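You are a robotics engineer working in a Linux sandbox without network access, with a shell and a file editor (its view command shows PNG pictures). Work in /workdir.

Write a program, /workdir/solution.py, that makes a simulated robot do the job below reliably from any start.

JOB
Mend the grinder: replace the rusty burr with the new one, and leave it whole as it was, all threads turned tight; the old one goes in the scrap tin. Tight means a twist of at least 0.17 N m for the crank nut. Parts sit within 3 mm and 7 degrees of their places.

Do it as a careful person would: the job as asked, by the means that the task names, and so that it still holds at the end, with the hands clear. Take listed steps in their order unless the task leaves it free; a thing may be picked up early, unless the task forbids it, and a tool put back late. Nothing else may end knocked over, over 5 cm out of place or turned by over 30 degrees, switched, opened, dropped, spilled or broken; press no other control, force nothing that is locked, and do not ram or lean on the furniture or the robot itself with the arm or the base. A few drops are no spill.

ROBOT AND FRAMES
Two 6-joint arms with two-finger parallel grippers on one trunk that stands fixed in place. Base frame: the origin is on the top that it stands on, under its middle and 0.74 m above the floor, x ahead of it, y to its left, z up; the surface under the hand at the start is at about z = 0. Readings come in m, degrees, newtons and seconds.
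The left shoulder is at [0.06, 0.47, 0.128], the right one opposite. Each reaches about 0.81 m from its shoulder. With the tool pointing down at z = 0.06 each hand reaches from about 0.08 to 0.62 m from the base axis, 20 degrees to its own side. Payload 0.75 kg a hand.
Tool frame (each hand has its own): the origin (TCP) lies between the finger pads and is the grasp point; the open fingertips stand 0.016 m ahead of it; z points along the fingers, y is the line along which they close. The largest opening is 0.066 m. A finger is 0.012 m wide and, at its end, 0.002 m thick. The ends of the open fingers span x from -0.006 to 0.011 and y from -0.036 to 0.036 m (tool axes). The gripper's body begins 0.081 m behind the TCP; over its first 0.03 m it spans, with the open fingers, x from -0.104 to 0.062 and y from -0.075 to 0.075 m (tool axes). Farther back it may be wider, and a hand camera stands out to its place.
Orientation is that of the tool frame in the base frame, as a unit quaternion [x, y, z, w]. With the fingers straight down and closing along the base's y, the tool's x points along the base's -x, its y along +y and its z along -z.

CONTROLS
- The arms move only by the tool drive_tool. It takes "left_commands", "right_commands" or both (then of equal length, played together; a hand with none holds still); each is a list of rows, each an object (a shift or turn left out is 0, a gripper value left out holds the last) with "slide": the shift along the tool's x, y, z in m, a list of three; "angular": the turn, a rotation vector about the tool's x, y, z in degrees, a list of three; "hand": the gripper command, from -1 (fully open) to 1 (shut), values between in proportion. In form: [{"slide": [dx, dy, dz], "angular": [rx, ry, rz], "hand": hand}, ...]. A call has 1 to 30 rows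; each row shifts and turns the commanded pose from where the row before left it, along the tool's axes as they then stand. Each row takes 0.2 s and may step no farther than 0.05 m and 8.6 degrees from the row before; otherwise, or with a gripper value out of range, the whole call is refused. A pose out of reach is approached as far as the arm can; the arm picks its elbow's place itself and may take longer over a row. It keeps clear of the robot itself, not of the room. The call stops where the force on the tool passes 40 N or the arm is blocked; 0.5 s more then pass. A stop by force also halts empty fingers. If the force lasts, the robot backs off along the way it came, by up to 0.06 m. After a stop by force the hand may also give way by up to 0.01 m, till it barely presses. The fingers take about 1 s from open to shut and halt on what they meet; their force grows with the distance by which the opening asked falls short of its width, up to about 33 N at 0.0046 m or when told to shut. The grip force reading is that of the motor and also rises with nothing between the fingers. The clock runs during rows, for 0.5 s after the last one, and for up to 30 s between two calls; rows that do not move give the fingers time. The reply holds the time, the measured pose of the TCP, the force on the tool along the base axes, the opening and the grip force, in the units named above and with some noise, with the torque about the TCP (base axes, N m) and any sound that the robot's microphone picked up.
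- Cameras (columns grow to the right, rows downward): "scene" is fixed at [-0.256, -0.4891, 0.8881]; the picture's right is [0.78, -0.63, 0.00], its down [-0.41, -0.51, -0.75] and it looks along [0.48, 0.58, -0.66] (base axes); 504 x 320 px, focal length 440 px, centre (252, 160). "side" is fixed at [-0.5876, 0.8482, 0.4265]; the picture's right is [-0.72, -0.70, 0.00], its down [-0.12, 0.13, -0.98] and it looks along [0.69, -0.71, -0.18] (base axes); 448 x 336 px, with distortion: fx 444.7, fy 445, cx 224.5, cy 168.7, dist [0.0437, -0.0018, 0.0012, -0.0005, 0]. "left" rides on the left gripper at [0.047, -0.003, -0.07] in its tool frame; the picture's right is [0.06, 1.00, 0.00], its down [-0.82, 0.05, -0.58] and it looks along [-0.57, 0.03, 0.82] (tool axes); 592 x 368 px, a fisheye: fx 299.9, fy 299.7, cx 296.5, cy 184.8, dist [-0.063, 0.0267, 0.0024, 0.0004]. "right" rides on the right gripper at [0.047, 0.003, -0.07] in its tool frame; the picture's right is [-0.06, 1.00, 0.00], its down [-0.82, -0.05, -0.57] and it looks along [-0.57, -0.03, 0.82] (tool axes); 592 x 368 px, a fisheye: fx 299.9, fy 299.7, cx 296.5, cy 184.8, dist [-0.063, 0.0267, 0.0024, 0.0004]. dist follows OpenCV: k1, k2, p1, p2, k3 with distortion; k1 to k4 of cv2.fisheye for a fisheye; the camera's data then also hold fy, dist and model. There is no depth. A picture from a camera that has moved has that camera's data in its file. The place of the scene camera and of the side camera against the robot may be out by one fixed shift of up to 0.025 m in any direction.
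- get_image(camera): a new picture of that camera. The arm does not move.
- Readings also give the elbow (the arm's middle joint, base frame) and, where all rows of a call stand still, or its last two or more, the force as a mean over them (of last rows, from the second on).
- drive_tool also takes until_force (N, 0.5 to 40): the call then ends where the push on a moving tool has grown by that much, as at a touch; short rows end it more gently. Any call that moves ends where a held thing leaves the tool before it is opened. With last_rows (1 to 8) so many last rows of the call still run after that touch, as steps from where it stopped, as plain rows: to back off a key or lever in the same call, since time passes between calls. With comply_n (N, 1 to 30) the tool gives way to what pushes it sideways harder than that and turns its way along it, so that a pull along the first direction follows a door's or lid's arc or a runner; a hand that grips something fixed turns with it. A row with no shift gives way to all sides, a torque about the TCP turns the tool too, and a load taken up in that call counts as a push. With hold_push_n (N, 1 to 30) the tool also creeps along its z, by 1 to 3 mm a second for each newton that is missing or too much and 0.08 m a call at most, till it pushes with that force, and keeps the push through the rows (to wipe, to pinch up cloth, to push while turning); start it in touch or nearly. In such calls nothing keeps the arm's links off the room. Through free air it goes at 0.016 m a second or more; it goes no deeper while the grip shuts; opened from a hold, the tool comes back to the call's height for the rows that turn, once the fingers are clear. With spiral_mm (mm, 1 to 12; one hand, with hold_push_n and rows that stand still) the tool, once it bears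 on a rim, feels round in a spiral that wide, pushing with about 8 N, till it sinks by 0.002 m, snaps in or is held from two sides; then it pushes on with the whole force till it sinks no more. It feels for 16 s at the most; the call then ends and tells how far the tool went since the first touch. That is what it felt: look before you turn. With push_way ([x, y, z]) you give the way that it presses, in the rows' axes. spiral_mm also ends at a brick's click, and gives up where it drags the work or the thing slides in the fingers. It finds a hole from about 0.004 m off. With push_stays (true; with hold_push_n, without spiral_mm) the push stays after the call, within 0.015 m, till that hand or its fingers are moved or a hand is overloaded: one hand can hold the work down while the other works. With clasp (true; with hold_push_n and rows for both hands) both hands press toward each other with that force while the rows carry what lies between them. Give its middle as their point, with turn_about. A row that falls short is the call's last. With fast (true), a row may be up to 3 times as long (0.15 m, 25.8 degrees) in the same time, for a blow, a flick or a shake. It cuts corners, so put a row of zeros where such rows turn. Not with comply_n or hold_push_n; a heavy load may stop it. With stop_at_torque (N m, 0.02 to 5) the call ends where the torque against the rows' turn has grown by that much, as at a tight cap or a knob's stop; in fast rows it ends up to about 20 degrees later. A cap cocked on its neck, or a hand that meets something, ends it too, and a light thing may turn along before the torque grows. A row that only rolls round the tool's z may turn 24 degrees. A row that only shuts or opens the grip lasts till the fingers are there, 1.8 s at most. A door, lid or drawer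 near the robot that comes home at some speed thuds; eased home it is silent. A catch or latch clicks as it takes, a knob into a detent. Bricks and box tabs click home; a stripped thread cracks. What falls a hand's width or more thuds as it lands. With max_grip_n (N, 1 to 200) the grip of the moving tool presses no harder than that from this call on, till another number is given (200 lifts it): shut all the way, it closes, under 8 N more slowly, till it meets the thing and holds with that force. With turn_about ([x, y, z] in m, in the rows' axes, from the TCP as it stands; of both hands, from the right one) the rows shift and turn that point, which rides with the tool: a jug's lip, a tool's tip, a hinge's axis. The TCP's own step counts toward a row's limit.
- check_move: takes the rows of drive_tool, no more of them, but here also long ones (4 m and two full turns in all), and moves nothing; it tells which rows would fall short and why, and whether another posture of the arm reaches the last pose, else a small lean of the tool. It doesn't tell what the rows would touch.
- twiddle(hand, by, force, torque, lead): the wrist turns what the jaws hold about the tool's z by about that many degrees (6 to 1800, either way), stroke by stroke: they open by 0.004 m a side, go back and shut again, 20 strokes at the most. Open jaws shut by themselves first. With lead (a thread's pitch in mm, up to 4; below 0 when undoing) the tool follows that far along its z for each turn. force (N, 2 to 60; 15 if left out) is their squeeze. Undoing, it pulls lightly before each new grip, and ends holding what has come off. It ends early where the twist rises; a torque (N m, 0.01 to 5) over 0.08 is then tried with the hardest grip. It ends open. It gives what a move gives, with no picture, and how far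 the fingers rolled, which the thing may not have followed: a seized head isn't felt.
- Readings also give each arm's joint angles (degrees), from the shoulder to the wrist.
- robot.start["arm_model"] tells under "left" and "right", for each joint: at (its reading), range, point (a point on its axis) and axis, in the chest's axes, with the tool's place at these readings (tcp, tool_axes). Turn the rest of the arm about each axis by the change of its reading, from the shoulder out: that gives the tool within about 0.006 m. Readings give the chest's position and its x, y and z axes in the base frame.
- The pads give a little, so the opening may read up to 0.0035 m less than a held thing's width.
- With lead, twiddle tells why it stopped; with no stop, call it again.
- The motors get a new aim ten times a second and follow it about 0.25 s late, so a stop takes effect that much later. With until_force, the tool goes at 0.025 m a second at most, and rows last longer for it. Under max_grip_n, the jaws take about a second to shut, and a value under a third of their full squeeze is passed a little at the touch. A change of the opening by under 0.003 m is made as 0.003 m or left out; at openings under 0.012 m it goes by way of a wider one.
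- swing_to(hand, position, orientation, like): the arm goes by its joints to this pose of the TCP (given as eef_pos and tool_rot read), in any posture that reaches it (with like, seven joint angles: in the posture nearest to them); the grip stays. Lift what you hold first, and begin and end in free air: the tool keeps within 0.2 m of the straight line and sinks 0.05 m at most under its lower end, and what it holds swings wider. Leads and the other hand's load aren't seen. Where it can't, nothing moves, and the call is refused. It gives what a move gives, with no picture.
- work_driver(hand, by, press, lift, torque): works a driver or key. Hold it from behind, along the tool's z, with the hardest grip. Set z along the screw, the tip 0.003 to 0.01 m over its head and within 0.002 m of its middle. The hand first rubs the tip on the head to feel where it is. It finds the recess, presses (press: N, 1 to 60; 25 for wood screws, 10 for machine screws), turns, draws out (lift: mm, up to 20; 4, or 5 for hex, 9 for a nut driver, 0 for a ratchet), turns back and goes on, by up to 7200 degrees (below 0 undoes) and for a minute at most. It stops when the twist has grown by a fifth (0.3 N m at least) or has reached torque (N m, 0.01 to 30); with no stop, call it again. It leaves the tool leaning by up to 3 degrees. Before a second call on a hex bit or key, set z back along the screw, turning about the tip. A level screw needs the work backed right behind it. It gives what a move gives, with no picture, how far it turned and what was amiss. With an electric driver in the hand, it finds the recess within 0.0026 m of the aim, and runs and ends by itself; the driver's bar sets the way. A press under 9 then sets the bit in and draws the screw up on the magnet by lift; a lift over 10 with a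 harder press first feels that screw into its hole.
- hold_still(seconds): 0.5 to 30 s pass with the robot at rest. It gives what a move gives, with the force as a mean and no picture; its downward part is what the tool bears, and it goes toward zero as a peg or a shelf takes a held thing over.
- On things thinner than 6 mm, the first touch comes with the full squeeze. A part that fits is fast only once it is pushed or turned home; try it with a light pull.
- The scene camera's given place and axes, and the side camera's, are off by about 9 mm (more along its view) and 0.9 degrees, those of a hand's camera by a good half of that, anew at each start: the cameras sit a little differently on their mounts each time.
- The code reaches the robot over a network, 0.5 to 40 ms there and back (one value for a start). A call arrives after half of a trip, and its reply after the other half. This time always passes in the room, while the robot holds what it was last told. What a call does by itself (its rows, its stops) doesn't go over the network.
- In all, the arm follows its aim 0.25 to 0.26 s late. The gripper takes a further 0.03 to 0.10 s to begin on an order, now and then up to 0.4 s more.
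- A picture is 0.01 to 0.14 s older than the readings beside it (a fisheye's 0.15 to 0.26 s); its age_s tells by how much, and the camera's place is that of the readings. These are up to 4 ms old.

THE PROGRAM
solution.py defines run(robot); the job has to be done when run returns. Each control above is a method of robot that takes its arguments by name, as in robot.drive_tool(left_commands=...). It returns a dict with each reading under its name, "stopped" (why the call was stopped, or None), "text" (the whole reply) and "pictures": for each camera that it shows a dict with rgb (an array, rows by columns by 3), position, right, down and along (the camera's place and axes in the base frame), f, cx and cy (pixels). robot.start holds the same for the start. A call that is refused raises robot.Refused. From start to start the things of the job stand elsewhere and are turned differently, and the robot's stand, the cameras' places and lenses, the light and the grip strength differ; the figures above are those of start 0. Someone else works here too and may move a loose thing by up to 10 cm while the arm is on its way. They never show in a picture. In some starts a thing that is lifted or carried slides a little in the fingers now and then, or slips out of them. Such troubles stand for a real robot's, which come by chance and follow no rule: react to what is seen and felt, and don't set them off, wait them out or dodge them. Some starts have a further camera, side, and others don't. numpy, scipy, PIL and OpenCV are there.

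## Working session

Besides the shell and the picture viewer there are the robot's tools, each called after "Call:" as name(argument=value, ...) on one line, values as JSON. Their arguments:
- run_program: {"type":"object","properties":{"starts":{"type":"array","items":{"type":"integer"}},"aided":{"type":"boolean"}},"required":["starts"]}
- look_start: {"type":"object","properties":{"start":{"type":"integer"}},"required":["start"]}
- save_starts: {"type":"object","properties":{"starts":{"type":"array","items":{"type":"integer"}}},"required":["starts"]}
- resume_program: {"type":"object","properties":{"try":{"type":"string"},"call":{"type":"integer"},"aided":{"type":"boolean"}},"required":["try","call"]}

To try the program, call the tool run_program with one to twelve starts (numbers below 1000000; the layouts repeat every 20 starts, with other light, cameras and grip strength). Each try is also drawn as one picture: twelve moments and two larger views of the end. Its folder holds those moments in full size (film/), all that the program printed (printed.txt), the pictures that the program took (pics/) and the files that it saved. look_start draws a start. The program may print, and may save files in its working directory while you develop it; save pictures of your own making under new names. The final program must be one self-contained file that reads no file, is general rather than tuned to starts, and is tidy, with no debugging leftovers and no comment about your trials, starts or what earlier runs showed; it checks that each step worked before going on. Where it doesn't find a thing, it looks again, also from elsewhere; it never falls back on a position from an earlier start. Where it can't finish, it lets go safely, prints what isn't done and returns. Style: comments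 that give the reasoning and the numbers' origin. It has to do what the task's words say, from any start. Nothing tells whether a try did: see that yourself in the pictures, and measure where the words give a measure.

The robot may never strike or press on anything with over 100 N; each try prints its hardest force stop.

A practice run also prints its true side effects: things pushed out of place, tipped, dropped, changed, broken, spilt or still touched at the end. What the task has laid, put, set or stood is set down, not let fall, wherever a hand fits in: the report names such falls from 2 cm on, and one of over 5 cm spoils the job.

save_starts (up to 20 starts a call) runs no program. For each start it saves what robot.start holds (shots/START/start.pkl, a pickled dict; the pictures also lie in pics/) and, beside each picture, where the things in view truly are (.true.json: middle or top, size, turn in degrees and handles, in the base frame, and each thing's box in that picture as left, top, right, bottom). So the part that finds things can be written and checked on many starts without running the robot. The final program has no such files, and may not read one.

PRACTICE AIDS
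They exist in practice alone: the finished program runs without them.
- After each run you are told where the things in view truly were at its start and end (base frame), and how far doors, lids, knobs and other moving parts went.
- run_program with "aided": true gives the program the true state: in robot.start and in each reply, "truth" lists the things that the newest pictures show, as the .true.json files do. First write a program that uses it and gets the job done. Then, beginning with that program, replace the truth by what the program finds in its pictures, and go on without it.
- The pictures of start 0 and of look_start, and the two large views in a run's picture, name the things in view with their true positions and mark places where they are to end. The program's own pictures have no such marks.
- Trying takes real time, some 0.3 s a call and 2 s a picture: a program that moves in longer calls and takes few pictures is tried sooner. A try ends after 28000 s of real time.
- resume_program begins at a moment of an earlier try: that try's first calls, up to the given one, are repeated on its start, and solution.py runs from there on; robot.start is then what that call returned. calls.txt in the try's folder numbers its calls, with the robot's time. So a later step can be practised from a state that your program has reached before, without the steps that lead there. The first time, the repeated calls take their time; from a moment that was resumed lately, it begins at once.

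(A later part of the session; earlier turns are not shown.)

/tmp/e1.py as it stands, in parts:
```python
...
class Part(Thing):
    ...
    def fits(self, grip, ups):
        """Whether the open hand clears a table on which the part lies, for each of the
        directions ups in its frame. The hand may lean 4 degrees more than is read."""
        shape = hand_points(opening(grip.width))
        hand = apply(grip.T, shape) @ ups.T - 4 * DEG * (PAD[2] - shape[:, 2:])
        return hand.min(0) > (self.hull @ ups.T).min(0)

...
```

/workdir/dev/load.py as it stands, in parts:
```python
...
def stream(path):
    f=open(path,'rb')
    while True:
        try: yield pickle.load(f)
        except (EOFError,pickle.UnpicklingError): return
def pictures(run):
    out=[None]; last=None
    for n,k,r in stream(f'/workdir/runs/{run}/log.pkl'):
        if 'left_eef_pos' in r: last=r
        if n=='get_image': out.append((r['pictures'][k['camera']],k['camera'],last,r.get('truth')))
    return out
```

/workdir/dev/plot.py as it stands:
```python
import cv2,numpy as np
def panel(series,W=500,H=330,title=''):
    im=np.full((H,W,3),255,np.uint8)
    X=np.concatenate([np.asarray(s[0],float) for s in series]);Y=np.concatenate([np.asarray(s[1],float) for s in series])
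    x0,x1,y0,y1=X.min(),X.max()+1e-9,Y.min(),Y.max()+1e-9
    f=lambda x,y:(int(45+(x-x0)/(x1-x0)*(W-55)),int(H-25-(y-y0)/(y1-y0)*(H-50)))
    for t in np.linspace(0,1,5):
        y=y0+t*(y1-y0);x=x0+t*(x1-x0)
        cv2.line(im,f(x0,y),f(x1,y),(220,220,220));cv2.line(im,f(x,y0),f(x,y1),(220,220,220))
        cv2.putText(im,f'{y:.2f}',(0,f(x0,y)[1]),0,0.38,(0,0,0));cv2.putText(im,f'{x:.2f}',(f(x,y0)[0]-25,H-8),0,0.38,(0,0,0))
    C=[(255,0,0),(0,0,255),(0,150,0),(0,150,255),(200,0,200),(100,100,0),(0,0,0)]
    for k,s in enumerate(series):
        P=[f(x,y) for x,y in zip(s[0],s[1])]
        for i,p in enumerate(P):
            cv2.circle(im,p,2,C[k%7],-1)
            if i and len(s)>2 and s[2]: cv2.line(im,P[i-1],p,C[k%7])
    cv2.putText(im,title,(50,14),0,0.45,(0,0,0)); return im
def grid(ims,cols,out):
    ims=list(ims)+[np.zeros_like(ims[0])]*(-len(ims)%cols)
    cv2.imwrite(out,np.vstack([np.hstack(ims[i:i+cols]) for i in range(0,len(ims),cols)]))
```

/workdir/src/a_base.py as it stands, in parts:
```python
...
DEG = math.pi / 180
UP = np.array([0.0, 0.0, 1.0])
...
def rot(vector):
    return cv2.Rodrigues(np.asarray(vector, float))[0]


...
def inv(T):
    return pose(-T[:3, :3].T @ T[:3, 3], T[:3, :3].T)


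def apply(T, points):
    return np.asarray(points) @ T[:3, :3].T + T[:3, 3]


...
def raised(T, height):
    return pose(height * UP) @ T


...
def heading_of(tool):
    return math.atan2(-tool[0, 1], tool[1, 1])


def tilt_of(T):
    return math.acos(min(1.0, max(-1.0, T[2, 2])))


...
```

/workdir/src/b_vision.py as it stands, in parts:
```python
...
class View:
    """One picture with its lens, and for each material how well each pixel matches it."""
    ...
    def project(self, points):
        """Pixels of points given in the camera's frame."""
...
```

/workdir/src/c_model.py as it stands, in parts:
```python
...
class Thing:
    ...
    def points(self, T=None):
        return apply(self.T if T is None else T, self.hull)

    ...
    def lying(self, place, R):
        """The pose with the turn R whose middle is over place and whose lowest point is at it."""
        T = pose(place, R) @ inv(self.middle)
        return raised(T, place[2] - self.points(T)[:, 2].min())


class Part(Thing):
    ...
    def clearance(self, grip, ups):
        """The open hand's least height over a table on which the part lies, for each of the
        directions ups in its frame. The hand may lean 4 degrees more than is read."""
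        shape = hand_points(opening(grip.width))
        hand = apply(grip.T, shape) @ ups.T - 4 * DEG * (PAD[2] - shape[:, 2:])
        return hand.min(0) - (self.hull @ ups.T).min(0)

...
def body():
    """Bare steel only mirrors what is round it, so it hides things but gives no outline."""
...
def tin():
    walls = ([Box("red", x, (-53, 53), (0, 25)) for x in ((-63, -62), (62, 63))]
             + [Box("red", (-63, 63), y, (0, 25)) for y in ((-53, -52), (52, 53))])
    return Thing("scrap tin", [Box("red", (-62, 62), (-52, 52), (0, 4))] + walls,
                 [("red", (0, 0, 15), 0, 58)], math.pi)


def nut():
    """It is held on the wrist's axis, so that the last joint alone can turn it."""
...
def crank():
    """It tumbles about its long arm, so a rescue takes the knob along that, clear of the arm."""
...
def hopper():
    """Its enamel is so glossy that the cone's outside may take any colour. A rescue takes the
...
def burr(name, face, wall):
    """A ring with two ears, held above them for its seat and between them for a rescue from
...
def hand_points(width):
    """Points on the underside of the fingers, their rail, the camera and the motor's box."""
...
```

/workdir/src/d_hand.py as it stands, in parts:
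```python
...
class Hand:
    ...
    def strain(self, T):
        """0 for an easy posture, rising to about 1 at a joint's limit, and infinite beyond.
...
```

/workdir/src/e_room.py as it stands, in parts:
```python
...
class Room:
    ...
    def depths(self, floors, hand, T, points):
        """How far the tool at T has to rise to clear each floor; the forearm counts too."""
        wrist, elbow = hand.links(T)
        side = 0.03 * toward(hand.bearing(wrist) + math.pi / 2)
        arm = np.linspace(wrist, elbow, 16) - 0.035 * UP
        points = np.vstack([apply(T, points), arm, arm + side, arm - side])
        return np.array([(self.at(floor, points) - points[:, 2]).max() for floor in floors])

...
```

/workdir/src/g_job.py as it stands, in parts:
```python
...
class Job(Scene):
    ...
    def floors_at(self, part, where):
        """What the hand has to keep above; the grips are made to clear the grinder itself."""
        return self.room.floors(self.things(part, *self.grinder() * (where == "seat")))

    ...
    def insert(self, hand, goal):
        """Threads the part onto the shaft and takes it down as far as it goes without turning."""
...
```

```bash
cd /workdir && grep -E "note|SETBACK|STOPPED|plan|stopped|=====|weigh|mounted|parking|leaflet|known|blob" runs/025_start10/out.txt | cut -c1-220 | tail -75
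```

```text
[241 p42 443s] plan new burr seat left 6.93 turn -165 lean 45 table 0
[244 p43 450s] parking new burr [0.37 0.14 0.01] -107 1.99 1.99
[249 p44 462s]     known new burr 0.73 118
[249 p44 462s]     blob [0.2  0.18 0.01] 0.65 83 87
[249 p44 462s]   note new burr at [196.7 172.2  20.8] yaw -43.4 tilt 91.4 | truth@249 [203. 169.  25.] yaw -22.0 tilt 90
[252 p45 466s]     known new burr 0.82 233
[252 p45 466s]   note new burr at [196.9 172.4  23.3] yaw -43.3 tilt 90.5 | truth@252 [203. 169.  25.] yaw -22.0 tilt 90
[260 p46 474s]   weigh new burr [ 0.93  0.    0.11  0.1   0.7  -0.14] 0.8 238
[264 p47 485s]   weigh new burr [ 0.03  0.09 -0.7  -0.17 -0.82 -0.51] 0.9 273
[272 p48 497s]     known new burr 0.79 136
[272 p48 497s]     blob [0.37 0.14 0.01] 0.81 140 0
[272 p48 497s]     blob [0.52 0.1  0.01] 0.44 36 90
[272 p48 497s]     blob [ 0.58 -0.14  0.01] 0.46 22 87
[272 p48 497s]     blob [ 0.51 -0.04  0.01] 0.51 37 180
[272 p48 497s]   note new burr at [369.3 137.3   9.4] yaw 58.8 tilt 0.0 | truth@272 [378. 139.  11.] yaw 58.0 tilt 0
[272 p48 497s] plan new burr seat left 1.1 turn -105 lean 12 seat 0
[276 p49 506s]     known new burr 0.8 156
[276 p49 506s]   note new burr at [368.9 138.9  12.7] yaw 58.8 tilt 0.0 | truth@276 [378. 139.  11.] yaw 58.0 tilt 0
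[279 p50 509s]     known new burr 0.83 216
[279 p50 509s]   note new burr at [369.1 139.1  12.4] yaw 57.8 tilt 0.0 | truth@279 [378. 139.  11.] yaw 58.0 tilt 0
[288 p51 519s]   not weighed
[294 p52 535s]   weigh new burr [ 0.56  0.03 -0.2   0.11 -2.58 -0.7 ] 0.77 231
[315 p53 554s]   mounted new burr [ 0.56 -0.39 -0.22  0.16  0.4   1.22] 0.84 at [236.5  -1.2 107.8] yaw 1.4 tilt 0.4 | truth@315 [246.  -1. 108.] yaw -1.0 tilt 0
[315 p53 554s] ===== put the hopper back
[319 p54 566s]     known hopper 0.79 199
[319 p54 566s]     blob [ 0.42 -0.02  0.04] 0.84 214 1
[319 p54 566s]   note hopper at [411.1 -19.   32.2] yaw -31.7 tilt 0.0 | truth@319 [418. -19.  31.] yaw -38.0 tilt 0
[319 p54 566s] plan hopper seat right 0.4 turn 90 lean 12 seat 0
[323 p55 576s]     known hopper 0.84 238
[323 p55 576s]   note hopper at [409.7 -18.4  32.1] yaw -37.6 tilt 0.0 | truth@323 [418. -19.  31.] yaw -38.0 tilt 0
[326 p56 579s]     known hopper 0.04 12
[326 p56 579s]     blob [0.38 0.04 0.04] 0.7 173 1
[326 p56 579s]     blob [0.3  0.04 0.04] 0.39 46 64
[326 p56 579s]   note hopper at [372.6  46.2  30.1] yaw -116.5 tilt 0.0 | truth@326 [381.  44.  31.] yaw -35.0 tilt 0
[326 p56 579s] SETBACK the hopper does not lie as it did
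[329 p56 588s] plan hopper seat left 1.26 turn -90 lean 12 seat 0
[335 p57 606s]     known hopper 0.77 231
[335 p57 606s]     blob [0.38 0.04 0.04] 0.77 228 1
[335 p57 606s]   note hopper at [373.5  43.8  32. ] yaw -34.8 tilt 0.0 | truth@335 [381.  44.  31.] yaw -35.0 tilt 0
[335 p57 606s] SETBACK the hopper does not lie as it did
[338 p57 612s] plan hopper seat left 1.65 turn -90 lean 12 seat 0
[342 p58 618s]     known hopper 0.87 240
[342 p58 618s]   note hopper at [373.6  43.3  32.6] yaw -34.9 tilt 0.0 | truth@342 [381.  44.  31.] yaw -35.0 tilt 0
[345 p59 622s]     known hopper 0.74 228
[345 p59 622s]     blob [0.38 0.05 0.04] 0.67 247 0
[345 p59 622s]     blob [0.31 0.02 0.04] 0.47 96 179
[345 p59 622s]     blob [ 0.38 -0.02  0.04] 0.32 82 180
[345 p59 622s]   note hopper at [373.7  44.1  31.9] yaw -34.9 tilt 0.0 | truth@345 [381.  44.  31.] yaw -35.0 tilt 0
[355 p60 641s]   weigh hopper [ 0.41 -0.04  0.08 -0.38 -0.72 -0.07] 0.64 182
[362 p61 654s]   weigh hopper [-0.05 -0.   -0.05  0.12  0.31 -0.37] 0.75 215
[395 p63 686s]   mounted hopper [-0.27 -0.65 -0.76 -0.91  0.08 -0.  ] 0.93 at [235.6  -0.9 137.2] yaw 0.2 tilt 0.9 | truth@395 [245.   0. 138.] yaw 0.0 tilt 0
[395 p63 686s] ===== put the crank back
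[399 p64 696s]     known crank 0.98 96
[399 p64 696s]   note crank at [ 191.8 -220.1   19.6] yaw -27.4 tilt 0.0 | truth@399 [ 198. -219.   20.] yaw -28.0 tilt 0
[399 p64 696s] plan crank seat right 0.71 turn 90 lean 12 seat 0
[403 p65 702s]     known crank 1.0 79
[403 p65 702s]   note crank at [ 190.9 -220.1   20.6] yaw -27.3 tilt 0.0 | truth@403 [ 198. -219.   20.] yaw -28.0 tilt 0
[406 p66 705s]     known crank 0.89 65
[406 p66 705s]   note crank at [ 190.8 -220.    20.3] yaw -27.3 tilt 0.0 | truth@406 [ 198. -219.   20.] yaw -28.0 tilt 0
[416 p67 714s]   weigh crank [-0.68  0.02  0.16  0.04 -1.61  0.84] 1.0 75
[420 p68 724s]   weigh crank [ 0.53  0.04 -0.95 -0.    1.66 -0.03] 0.65 49
[445 p69 747s]   mounted crank [-0.05  0.09  0.75  3.99  0.49  0.29] 0.93 at [236.4 -44.4 186.8] yaw 0.5 tilt 4.0 | truth@445 [245. -43. 187.] yaw 0.0 tilt 4
[445 p69 747s] ===== screw the crank nut tight
[448 p70 752s]     known crank nut 0.9 65
[448 p70 752s]   note crank nut at [ 128.4 -158.3    6.6] yaw 32.4 tilt 0.0 | truth@448 [ 136. -156.    7.] yaw 120.0 tilt 0
[448 p70 752s] plan crank nut seat right 0.4 turn 75 lean 0 seat 0
[452 p71 760s]     known crank nut 0.95 58
[452 p71 760s]   note crank nut at [ 128.2 -158.4    7. ] yaw 32.4 tilt 0.0 | truth@452 [ 136. -156.    7.] yaw 120.0 tilt 0
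[455 p72 762s]     known crank nut 0.77 67
[455 p72 762s]     blob [ 0.13 -0.16  0.01] 0.8 72 0
[455 p72 762s]   note crank nut at [ 128.8 -160.     9.8] yaw 32.4 tilt 0.0 | truth@455 [ 136. -156.    7.] yaw 120.0 tilt 0
[465 p73 772s]   weigh crank nut [-0.63 -0.07  1.74 -0.28  2.    0.06] 0.97 72
[469 p74 782s]   weigh crank nut [-0.24  0.08  0.26 -0.24 -3.94  0.02] 0.85 63
[531 p74 926s]   stopped: stopped in row 13 (right hand): the torque grew by the amount asked; the commanded pose is now the measured on
[549 p75 946s]   mounted crank nut [ 0.12 -0.18  0.27  0.66  0.2   0.  ] 0.8 at [236.   -1.4 188.3] yaw 0.2 tilt 0.7 | truth@549 [245.   0. 189.] yaw 87.0 tilt 0
```

```bash
cd /workdir && grep -B12 -A6 -E "SETBACK" runs/025_start21/out.txt | cut -c1-220; echo; echo ------; grep -B8 -A6 -E "SETBACK" runs/025_start22/out.txt | cut -c1-220
```

```text
[161 p27 309s]   down [ 1.51  0.18  1.27 -0.22 -0.38  0.29] 3 [-1.7 -1.4  8.8]
[167 p28 316s]     known hopper 0.91 182
[167 p28 316s]   note hopper at [472.4 459.4  31.9] yaw 88.7 tilt 0.0 | truth@167 [479. 455.  31.] yaw 88.0 tilt 0
[167 p28 316s] ===== put the rusty burr in the tin
[167 p28 316s] checkpoint 4 call 167
[171 p29 325s]     known scrap tin 0.72 119
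[171 p29 325s]     blob [ 0.19 -0.21  0.01] 0.73 122 1
[171 p29 325s]   note scrap tin at [ 186.4 -201.3   16.4] yaw 98.8 tilt 0.0 | truth@171 [ 185. -201.   13.] yaw 8.0 tilt 0
[171 p29 325s] plan rusty burr tin right 2.32 turn 75 lean 24 tin 0
[175 p30 333s]   calibrate right [ 0.14 -0.91  1.05 -0.69 -0.02  0.05] 0.89 170
[178 p31 337s]   calibrate right [0.2  0.42 0.37 0.07 0.11 0.06] 0.88 210
[180 p31 340s]   at grip [-0.56  0.2  -2.15  0.03  0.    0.32]
[181 p31 341s] SETBACK the fingers did not close on the rusty burr
[187 p32 350s]     known scrap tin 0.82 130
[187 p32 350s]   note scrap tin at [ 186.3 -201.6   13.3] yaw 98.8 tilt 0.0 | truth@187 [ 185. -201.   13.] yaw 8.0 tilt 0
[187 p32 350s] plan rusty burr tin right 2.7 turn 90 lean 24 tin 0
[191 p33 356s]   calibrate right [ 0.48  0.06 -0.55 -0.61 -0.02 -0.02] 0.92 172
[194 p34 360s]   calibrate right [-0.13 -0.14  0.36  0.13 -0.07 -0.14] 0.84 193
[196 p34 362s]   at grip [-0.4  -0.49 -2.25  0.14  0.   -0.09]
[197 p34 363s] SETBACK the fingers did not close on the rusty burr
[203 p35 372s]     known scrap tin 0.71 114
[203 p35 372s]     blob [ 0.19 -0.21  0.01] 0.75 119 1
[203 p35 372s]   note scrap tin at [ 186.5 -200.3   12.7] yaw 98.5 tilt 0.0 | truth@203 [ 185. -201.   13.] yaw 8.0 tilt 0
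[203 p35 372s] plan rusty burr tin left 3.23 turn -90 lean 12 table 0
[208 p36 388s] parking rusty burr [ 0.17 -0.06  0.01] -138 1.98 1.98
[212 p37 393s]   calibrate left [ 0.41  0.09  0.57  0.03 -0.25 -0.01] 0.93 227

------
[289 p45 487s]     creep 8.5 [-0.26  0.01  8.53 -0.39  0.25 -0.12] [ 1.   0.9 -1.3]
[290 p45 488s]     creep 6.5 [-0.08 -0.08  6.87 -0.64  0.31 -0.19] [ 0.5  0.6 -1.7]
[291 p45 488s]     creep 4.9 [-0.18  0.19  5.19 -0.79  0.49 -0.19] [-0.2 -0.1 -1.5]
[292 p45 489s]     creep 2.9 [ 0.32  0.13  2.51 -1.14  0.39  0.14] [-0.1  1.4  0.4]
[293 p45 490s]     creep 0.9 [ 0.75  0.46  0.36 -1.    0.15  0.18] [ 3.1  8.8 -1. ]
[294 p45 490s]     creep -1.1 [ 0.78  0.73  0.45 -0.71  0.16  0.17] [ 2.6 11.2  0.3]
[295 p45 491s]     creep -3.1 [ 0.48 -0.    0.66  0.2   0.    0.15] [1.6 9.1 2.5]
[295 p45 491s]   home [ 0.48 -0.    0.66  0.2   0.    0.15] at [192.1  -0.  138.7] yaw 0.0 tilt 0.2 | truth@295 [195.   0. 139.] yaw 0.0 tilt 1
[310 p49 510s] SETBACK the grinder is not to be seen where it stood
[325 p53 528s] SETBACK the grinder is not to be seen where it stood
[334 p55 538s]   calibrate right [-2.52  0.08  1.13  0.07 -0.22  0.3 ] 0.57 110
[334 p55 538s]   mounted hopper [ 1.58  1.12 -0.65  0.27 -0.04 -0.12] 0.9 at [193.2   0.9 137.3] yaw -0.2 tilt 0.3 | truth@334 [195.   0. 138.] yaw 0.0 tilt 0
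[334 p55 538s] ===== put the crank back
[334 p55 538s] checkpoint 7 call 334
[337 p56 543s]     known crank 0.96 91
[337 p56 543s]   note crank at [ 109.5 -200.5   17.7] yaw -10.3 tilt 0.0 | truth@337 [ 113. -200.   20.] yaw -10.0 tilt 0
```

```bash
cd /workdir && python3 - <<'EOF'
import pickle
def load(p):
    f=open(p,'rb'); out=[]
    while True:
        try: out.append(pickle.load(f))
        except EOFError: return out
L=load('runs/025_start21/log.pkl')
for i in (179,180,181,182,195,196,197,198):
    n,k,r=L[i]; print(i,n,str(k)[:100],r.get('right_gripper_width'),r.get('right_gripper_force'),r.get('right_wrist_force'), [ (t['name'],t.get('centre'),t.get('tilt')) for t in r.get('truth',[]) if 'rusty' in t['name']])
EOF
cat show.py | head -30; sed -n 1,30p dev/zoom.py; python3 show.py 025_start22 46,47,48,49,50,51,52,53,54,55 0.8 4
```

```text
179 drive_tool {'right_commands': [{'slide': [0.0033292163317636403, -1.078228041295759e-07, 0.008251504497598913], 0.066 0.0 [3.5, 10.1, 1.4] [('rusty burr', [0.245, 0.1, 0.108], 0)]
180 drive_tool {'right_commands': [{'slide': [0.0008716236566491398, -0.0008354595201963411, 0.001991392726686775], 0.066 0.0 [4.7, 12.6, 1.6] [('rusty burr', [0.245, 0.1, 0.108], 0)]
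181 drive_tool {'right_commands': [{'hand': 1.0}]} 0.0628 32.2 [2.1, 3.8, 0.1] [('rusty burr', [0.245, 0.1, 0.108], 0)]
182 drive_tool {'right_commands': [{'slide': [0.0017435960230157144, -0.002696078570918803, 0.006101670666999098],  0.0628 32.6 [0.1, 2.0, 3.3] [('rusty burr', [0.245, 0.1, 0.108], 0)]
195 drive_tool {'right_commands': [{'slide': [0.00422440003712965, -0.00016528522186454175, 0.008702397649203261],  0.066 0.0 [4.4, 8.3, 1.8] [('rusty burr', [0.245, 0.1, 0.108], 0)]
196 drive_tool {'right_commands': [{'slide': [0.006302848835634922, 0.0009883310350873309, 0.013023126912669936], ' 0.066 0.1 [-0.1, -1.2, 0.8] [('rusty burr', [0.245, 0.1, 0.108], 0)]
197 drive_tool {'right_commands': [{'hand': 1.0}]} 0.0624 33.6 [-0.9, -4.8, -0.1] [('rusty burr', [0.245, 0.1, 0.108], 0)]
198 drive_tool {'right_commands': [{'slide': [-0.0007979921993855332, -0.003569421534136308, -0.004896941174442088] 0.0624 33.2 [-1.7, -3.8, -3.4] [('rusty burr', [0.245, 0.1, 0.108], 0)]
"""show.py run pics(comma / a-b) [scale] [cols] : pictures with the last fit of each thing drawn"""
import sys; sys.path.insert(0,'/workdir/dev')
from load import *
run=sys.argv[1]; P=pictures(run); F=list(stream(f'/workdir/runs/{run}/fits.pkl'))
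idx=[]
for a in sys.argv[2].split(','):
    a=a.split('-'); idx+=range(int(a[0]),min(len(P)-1,int(a[-1]))+1)
s=float(sys.argv[3]) if len(sys.argv)>3 else 1; cols=int(sys.argv[4]) if len(sys.argv)>4 else 3
ims=[]
for i in idx:
    v=View(P[i][0]); best={}
    for f in F:
        if f['pic']==i and f['share']>=best.get(f['name'],{'share':-1})['share']: best[f['name']]=f
    sets=[]
    if len(sys.argv)<=5:
        for f in best.values(): sets+=[(f['px'][f['good']],(255,255,0)),(f['px'][~f['good']],(255,0,255))]
    ims.append(draw(v,sets,s=s,text=f'{i} {P[i][1][0]} '+' '.join(f"{n} {f['share']:.2f}/{f['count']}" for n,f in best.items())))
grid(ims,cols,'/workdir/v/a.png')
"""zoom.py run pics name [half]: crops round the best fit of a thing"""
import sys; sys.path.insert(0,'/workdir/dev')
from load import *
ims=[]
name=sys.argv[2]; S=int(sys.argv[3]) if len(sys.argv)>3 else 400
for spec in sys.argv[1].split('+'):
    run,idx=spec.split(':'); P=pictures(run); F=list(stream(f'/workdir/runs/{run}/fits.pkl'))
    for i in map(int,idx.split(',')):
        fs=[f for f in F if f['pic']==i and f['name']==name and len(f['px'])]
        if not fs: print('none',i); continue
        f=max(fs,key=lambda f:f['count']*(1.5-0.5/max(f['share'],.01))); v=View(P[i][0])
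        lo,hi=f['px'].min(0),f['px'].max(0); px=(lo+hi)/2; half=(hi-lo).max()*0.65+4; s=S/2/half
        M=np.array([[-s,0,S/2+s*px[0]],[0,-s,S/2+s*px[1]]])
        im=cv2.warpAffine(np.ascontiguousarray(P[i][0]['rgb'][:,:,::-1]),M,(S,S),flags=cv2.INTER_CUBIC)
        for u,g in zip(f['px'],f['good']): cv2.circle(im,tuple(np.round((M@np.r_[u,1])*8).astype(int)),10,(255,255,0) if g else (255,0,255),-1,cv2.LINE_AA,3)
        cv2.putText(im,f"{run[4:]} {i} {f['share']:.2f}/{f['count']}",(3,14),0,0.5,(0,255,255),1); ims.append(im)
grid(ims,1600//S,'/workdir/v/a.png')
```

View /workdir/v/a.png

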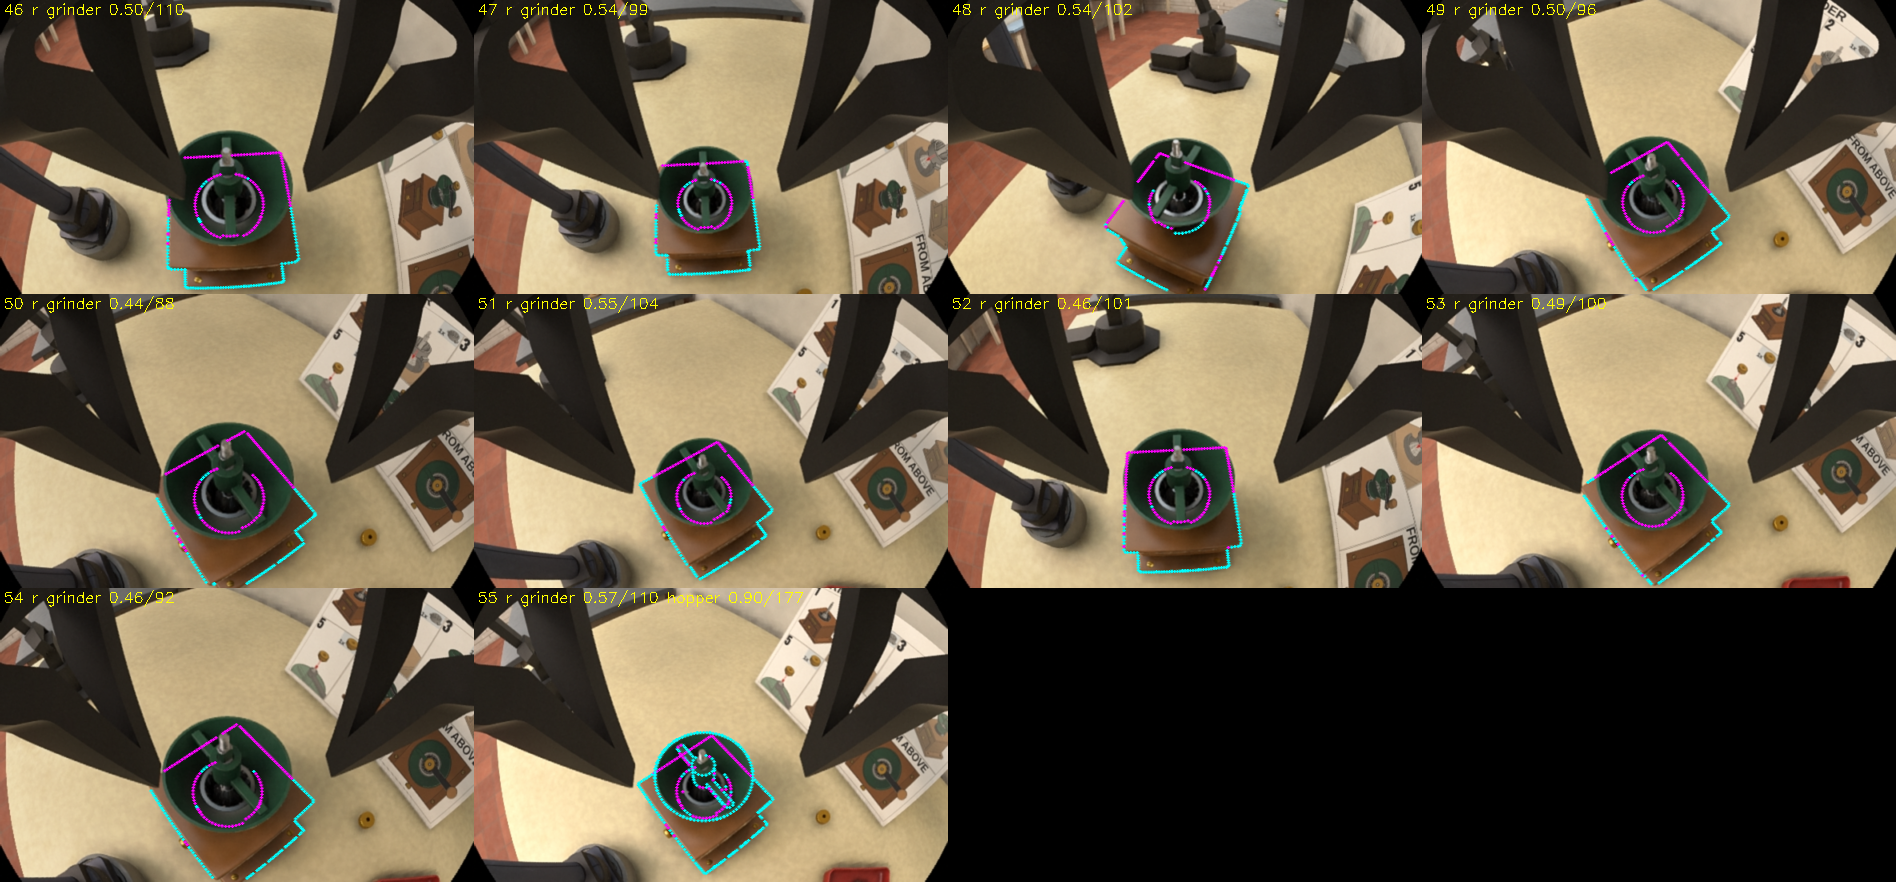

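```bash
cd /workdir && python3 show.py 025_start6 35,4,5,16 1.4 2; cat dev/load.py; cat dev/spottest.py
```

```text
import glob,pickle,sys
import numpy as np
np.set_printoptions(suppress=True,precision=2,linewidth=200)
exec(compile(open('/workdir/dev/debug.py').read()+''.join(open(f).read() for f in sorted(glob.glob('/workdir/src/*.py'))),'core','exec'))
from plot import grid
def draw(view,sets,s=2,crop=None,gain=1,text=None):
    im=cv2.resize(np.clip(view.rgb[:,:,::-1]*gain,0,255).astype(np.uint8),None,fx=s,fy=s,interpolation=cv2.INTER_CUBIC)
    for uv,c in sets:
        for u in uv: cv2.circle(im,tuple(np.round(((u+0.5)*s-0.5)*8).astype(int)),8,c,-1,cv2.LINE_AA,3)
    if view.fisheye: im=im[::-1,::-1]
    if crop: im=im[int(crop[1]*s):int(crop[3]*s),int(crop[0]*s):int(crop[2]*s)]
    im=np.ascontiguousarray(im)
    if text: cv2.putText(im,text,(3,14),0,0.5,(0,255,255),1)
    return im
def marks(view,edge):
    if len(edge.pixels)==0: return []
    off,sure=find_edges(view,edge,2); g=(sure>0)&(np.abs(off)<1.2)
    return [(edge.pixels[g],(255,255,0)),(edge.pixels[~g],(255,0,255))]
def shots(path,cam=None):
    L=pickle.load(open(path+'/log.pkl','rb')); out=[]; last=L[0][2]
    for n,k,r in L:
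        if n=='note' : continue
        if 'left_eef_pos' in r: last=r
        if n=='get_image' and (cam is None or k['camera']==cam): out.append((View(r['pictures'][k['camera']]),last,k['camera'],r.get('truth')))
    return L[0][2],out
def read_pose(r,cam): return pose(r[cam+'_eef_pos'],Rotation.from_quat(r[cam+'_tool_rot']).as_matrix())

def stream(path):
    f=open(path,'rb')
    while True:
        try: yield pickle.load(f)
        except (EOFError,pickle.UnpicklingError): return
def pictures(run):
    out=[None]; last=None
    for n,k,r in stream(f'/workdir/runs/{run}/log.pkl'):
        if 'left_eef_pos' in r: last=r
        if n=='get_image': out.append((r['pictures'][k['camera']],k['camera'],last,r.get('truth')))
    return out
"""false and true sightings of each loose thing in all pictures of some runs"""
import sys,time; sys.path.insert(0,'/workdir/dev')
from load import *
from multiprocessing import Pool
cv2.setNumThreads(1)
say=lambda *a:None
import load; load.say=say
def loadjob(run,k):
    class U(pickle.Unpickler):
        def persistent_load(p,i): return None if i=='robot' else getattr(load,i[6:])
    n,old=U(open(f'/workdir/runs/{run}/ck{k}.pkl','rb')).load()
    for a,b in zip(old.everything,[body(),tin(),nut(),crank(),hopper(),burr("rusty burr", "rust", "rust"), burr("new burr", "steel", "mirror")]):
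        T,seen=a.T,a.seen; a.__dict__.update(b.__dict__); a.T,a.seen=T,seen
    return old
def one(run):
    job=loadjob(run,1); P=pictures(run); cams={}
    for f in stream(f'/workdir/runs/{run}/fits.pkl'): cams[f['pic']]=f['cam']
    out=[]
    for i in sorted(cams)[:int(sys.argv[3])]:
        if i==0: continue
        v=View(P[i][0]); v.T=cams[i]; h=job.hands[P[i][1]=='right']; hide_fingers(v,P[i][2][P[i][1]+'_gripper_width'],inv(h.eye))
        for th in [t for t in job.everything if t.name in sys.argv[2].split(',')]:
            keep=th.T; th.T=None; f=job.sighting(v,th); th.T=keep
            t=[t for t in P[i][3] if t['name']==NAMES.get(th.name,th.name)]
            c=np.array(t[0].get('centre',t[0].get('top'))) if t else None
            if f.count:
                ok=c is not None and np.linalg.norm((th.centre(f.T)-c)[:2])<0.03
                out.append(f"{run} {i} {th.name} {'ok ' if ok else 'FALSE'} {th.centre(f.T)} tilt {tilt_of(f.T)/DEG:.0f} yaw {yaw_of(f.T)/DEG:.0f}/{t[0]['yaw']+90 if t else 0} {f.share:.2f}/{f.count} d {np.linalg.norm(v.T[:3,3]-th.centre(f.T)):.2f} ev {evidence(f):.0f}")
            elif c is not None and c[2]<0.06 and v.shows(v.project(apply(inv(v.T),c))[None],15)[0]: out.append(f"{run} {i} {th.name} missed d {np.linalg.norm(v.T[:3,3]-c):.2f}")
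    return out
if __name__=='__main__':
    for o in Pool(2).map(one,[r.split('/')[-1] for r in sorted(glob.glob('/workdir/runs/'+sys.argv[1]))],1): print('\n'.join(o))
```

View /workdir/v/a.png

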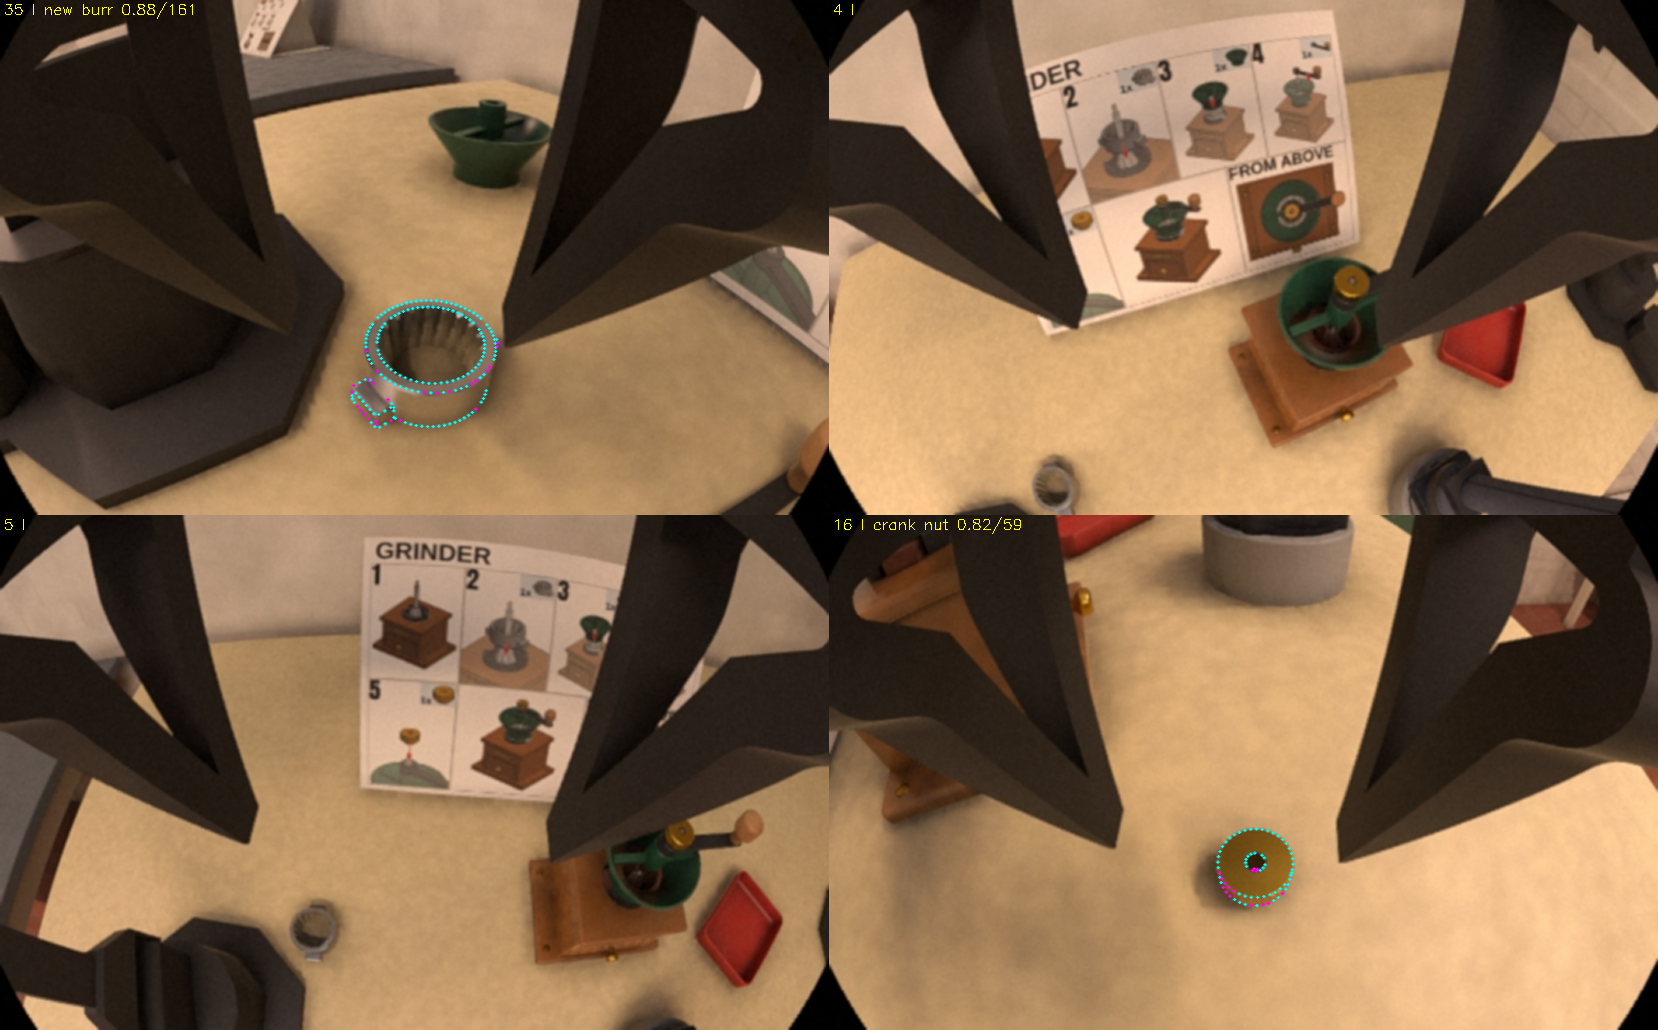

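```bash
cd /workdir && cat > dev/lj.py <<'EOF'
import sys; sys.path.insert(0,'/workdir/dev')
from load import *
import load
def loadjob(run,k):
    class U(pickle.Unpickler):
        def persistent_load(p,i): return None if i=='robot' else getattr(load,i[6:])
    n,old=U(open(f'/workdir/runs/{run}/ck{k}.pkl','rb')).load()
    for a,b in zip(old.everything,[body(),tin(),nut(),crank(),hopper(),burr("rusty burr", "rust", "rust"), burr("new burr", "steel", "mirror")]):
        T,seen=a.T,a.seen; a.__dict__.update(b.__dict__); a.T,a.seen=T,seen
    return old
def views(run):
    P=pictures(run); cams={}
    for f in stream(f'/workdir/runs/{run}/fits.pkl'): cams[f['pic']]=f['cam']
    out={}
    for i in cams:
        if i: v=View(P[i][0]); v.T=cams[i]; out[i]=v
    return out
def topmap(v,z,x=(-0.15,0.3),y=(0.25,0.7),cell=0.0006):
    X,Y=np.meshgrid(np.arange(x[1],x[0],-cell),np.arange(y[1],y[0],-cell),indexing='ij')
    px=v.project(apply(inv(v.T),np.dstack([X,Y,0*X+z])))
    im=cv2.remap(np.clip(v.rgb[:,:,::-1]*1.6,0,255).astype(np.uint8),px[...,0].astype(np.float32),px[...,1].astype(np.float32),cv2.INTER_LINEAR)
    return im,(lambda p:(int((y[1]-p[1])/cell),int((x[1]-p[0])/cell)))
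EOF
python3 - <<'EOF'
import sys; sys.path.insert(0,'/workdir/dev')
from lj import *
job=loadjob('025_start6',5); V=views('025_start6')
ims=[]
for i in (35,5):
  for z in (0.0,0.018):
    if i not in V: continue
    im,to=topmap(V[i],z)
    s=job.hands[0].shoulder
    for r in (0.06,0.1,0.12,0.14): cv2.circle(im,to(s),int(r/0.0006),(0,255,0),1)
    ims.append(im)
grid(ims,2,'/workdir/v/a.png')
print([h.shoulder for h in job.hands],[h.points[0] for h in job.hands])
part=job.new
part.T=part.lying(np.array([0.1688,0.3637,-0.0034]),rot(80*DEG*UP))
h=job.hands[0]; fl=job.floors_at(part,'table')
for g in part.grips+part.rescues:
    T=part.T@g.T
    if T[2,2]<-0.3 and h.strain(T)<math.inf: print(round(heading_of(T)/DEG),round(180-tilt_of(T)/DEG),h.strain(T),h.strain(raised(T,.03)),job.room.depths(fl,h,T,hand_points(0.066))*1000, part.clearance(g,part.T[2:3,:3]))
EOF
```

```text
[array([0.06, 0.47, 0.13]), array([ 0.06, -0.47,  0.13])] [array([0.06, 0.47, 0.08]), array([ 0.06, -0.47,  0.08])]
170 12 0.37836410763981737 0.37348162957796877 [22.3 37.3] [0.01]
-175 12 0.32877968777402033 0.32225716654347986 [22.3  63.33] [0.01]
-175 24 0.3755534310377488 0.36609872449430547 [23.37 38.37] [0.01]
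-160 12 0.2806895228623605 0.27288728736812345 [22.3 83.1] [0.01]
-160 24 0.3400018079907452 0.3278468155079706 [23.37 62.52] [0.01]
-145 12 0.23370250869968814 0.22506899382335127 [52.21 86.35] [0.01]
-145 24 0.30449524861274896 0.2896946725267897 [23.37 87.57] [0.01]
50 12 0.2141700253157739 0.20535017131880454 [52.21 92.87] [0.01]
50 24 0.2892956100790828 0.2734205795077309 [47.52 93.94] [0.01]
-130 24 0.26790203511979677 0.2506329925779471 [ 55.11 100.31] [0.01]
-85 45 0.002130180583024496 0.002743164248408642 [23.34 43.08] [0.01]
-85 30 0.00410343671981313 0.0049495632930140416 [22.83 37.83] [0.01]
-85 15 0.009149350112958586 0.010152722177481864 [22.07 37.07] [0.01]
-70 45 0.0008941203285675329 0.0011362479116700257 [23.34 43.08] [0.01]
-70 30 0.0016498068561838577 0.001977783108988259 [22.83 37.83] [0.01]
-70 15 0.0035858883010439937 0.003977556863936864 [22.07 37.07] [0.01]
-55 45 0.0001588822532636714 0.00020053814547209848 [16.27 43.08] [0.01]
-55 30 0.00028642960514852216 0.0003422385255907183 [17.83 37.83] [0.01]
-55 15 0.0006137441951293285 0.0006805842951724746 [19.48 37.07] [0.01]
-40 45 2.648311171517114e-05 3.338800543540985e-05 [16.27 43.08] [0.01]
-40 30 4.755154797881245e-05 5.678432568545229e-05 [17.83 37.83] [0.01]
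-40 15 0.000101636068210057 0.00011269860312189516 [19.48 37.07] [0.01]
-25 45 0.0005157828511498741 0.0006531068234496409 [23.34 38.34] [0.01]
-25 30 0.0009402073667197884 0.0011251685850176885 [22.83 37.83] [0.01]
-25 15 0.0020284536783109083 0.0022496865462168832 [22.07 37.07] [0.01]
-10 45 0.0015578200592439243 0.0019931988645141307 [23.34 38.34] [0.01]
-10 30 0.0029396694510949338 0.003535379377628609 [22.83 37.83] [0.01]
-10 15 0.0064759292296449064 0.007184912132279574 [22.07 37.07] [0.01]
5 45 0.003012683180650955 0.003923262073807465 [23.34 38.34] [0.01]
5 30 0.006006659899365925 0.00728100960660382 [22.83 37.83] [0.01]
5 15 0.013656763064897503 0.015157264261265162 [22.07 37.07] [0.01]
20 45 0.004702531503185166 0.006290585113161973 [29.27 44.27] [0.01]
20 30 0.010128683113710145 0.012412258799467526 [22.83 37.83] [0.01]
20 15 0.0239854731966284 0.026620194213081916 [22.07 64.82] [0.01]
20 45 0.35534258389825224 0.32154122184324313 [103.74 134.3 ] [0.01]
35 45 0.006453592987397994 0.008975581254258725 [23.34 44.27] [0.01]
35 30 0.01539573442934221 0.019127667784846713 [22.83 88.94] [0.01]
35 15 0.03821143313303664 0.0423671460823472 [49.82 86.21] [0.01]
35 30 0.29000428457504324 0.2683005439553185 [ 67.29 124.73] [0.01]
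35 45 0.36837383113366495 0.3421888603876563 [ 68.86 118.74] [0.01]
50 45 0.008146318722190049 0.011964740955941992 [ 23.34 107.2 ] [0.01]
50 30 0.022142866421319504 0.027940155386960087 [ 61.96 104.61] [0.01]
50 15 0.23423586679798342 0.22334570983477756 [52.58 90.44] [0.01]
50 30 0.32072904121056584 0.30265269767719094 [48.62 89.28] [0.01]
50 45 0.3817111168106236 0.36141276274108375 [24.76 70.66] [0.01]
65 45 0.009788613147150857 0.015470747777599355 [100.92 139.96] [0.01]
65 15 0.2787045459731332 0.26889014585587817 [47.75 86.38] [0.01]
65 30 0.35018542778702627 0.3355686203813185 [23.83 63.62] [0.01]
80 15 0.3233712300106876 0.31508994520736583 [22.58 82.33] [0.01]
80 30 0.37978799322250295 0.36840448743617726 [23.83 38.83] [0.01]
95 15 0.3688148367517494 0.3624021056639759 [22.58 37.58] [0.01]
170 15 0.38832163910280054 0.38278013775319614 [22.58 37.58] [0.01]
-175 15 0.34238683964409233 0.33485644402056847 [22.58 37.58] [0.01]
-175 30 0.39250986086102385 0.3824336900277446 [23.83 38.83] [0.01]
-160 45 0.01051801742576068 0.017242768712924017 [114.35 139.96] [0.01]
-160 15 0.2974617989901268 0.28824613173253544 [22.58 82.33] [0.01]
-160 30 0.36258007489611627 0.34935078230369604 [23.83 38.83] [0.01]
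-145 45 0.008836663960935626 0.01335376265201578 [ 61.32 129.35] [0.01]
-145 30 0.02560930469098726 0.03252379248936604 [ 71.29 112.44] [0.01]
-145 15 0.2529809461323948 0.2424772448132591 [47.75 86.38] [0.01]
-145 30 0.33319276513054213 0.3166017787714593 [23.83 81.44] [0.01]
-145 45 0.38782298215275157 0.3696057755319567 [24.76 39.76] [0.01]
-130 45 0.007177276116013952 0.010192383940191611 [23.34 76.32] [0.01]
-130 30 0.018024005997422043 0.0225373562413699 [22.83 88.94] [0.01]
-130 15 0.045660953720438276 0.050581178172153886 [49.82 90.26] [0.01]
-130 30 0.30322666493201594 0.28305830163822926 [ 57.96 104.94] [0.01]
-130 45 0.3738396989391959 0.3503170239810307 [ 55.66 107.67] [0.01]
-115 45 0.0054414580362688175 0.00738706565769289 [23.34 38.34] [0.01]
-115 30 0.012196260511736395 0.015028025746573217 [22.83 37.83] [0.01]
-115 15 0.029443206630810553 0.03266914651919332 [22.07 86.21] [0.01]
-115 45 0.36095068279750314 0.33059743180030415 [ 95.26 134.3 ] [0.01]
-100 45 0.0037064979682320497 0.00487551940751866 [23.34 38.34] [0.01]
-100 30 0.007612680598002507 0.009266855898772748 [22.83 37.83] [0.01]
-100 15 0.01759022936565012 0.019524156657229792 [22.07 64.82] [0.01]
-40 60 1.57375754455396e-05 2.0727993289659267e-05 [-8.9  88.91] [-0.04]
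-40 45 2.5138597986954156e-05 3.1868033217836665e-05 [22.57 49.38] [0.]
-40 30 4.5627866765673994e-05 5.4835411693853846e-05 [24.13 44.13] [0.01]
-40 15 9.911368599909466e-05 0.0001104915045968137 [25.78 43.37] [0.01]
-10 60 0.0008636350637527865 0.0011655239106936827 [29.86 44.86] [-0.04]
-10 45 0.0014728575504630317 0.001897536150293203 [29.64 44.64] [0.]
-10 30 0.0028147739010303246 0.003410161447400513 [29.13 44.13] [0.01]
-10 15 0.006312913485728707 0.007044221963060243 [28.37 43.37] [0.01]
20 60 0.002133778410412647 0.00312460450667982 [29.86 90.11] [-0.04]
20 45 0.004391455637639106 0.005943019971825626 [35.57 50.57] [0.]
20 30 0.009641619881486667 0.011937804893482935 [29.13 44.13] [0.01]
20 15 0.02336574619721865 0.02610493254348617 [28.37 71.12] [0.01]
20 45 0.3634427404466902 0.3280388506099437 [110.04 140.6 ] [0.01]
170 15 0.38964828498817644 0.3838520888690724 [28.88 43.88] [0.01]
-160 60 0.001541827556439479 0.004300663529087527 [139.25 158.45] [-0.04]
-160 45 0.009196911108358375 0.015789732410864805 [120.65 146.26] [0.]
-160 15 0.2997299093022403 0.289997313379317 [28.88 88.63] [0.01]
-160 30 0.3656311387883587 0.35196866222047735 [30.13 45.13] [0.01]
```

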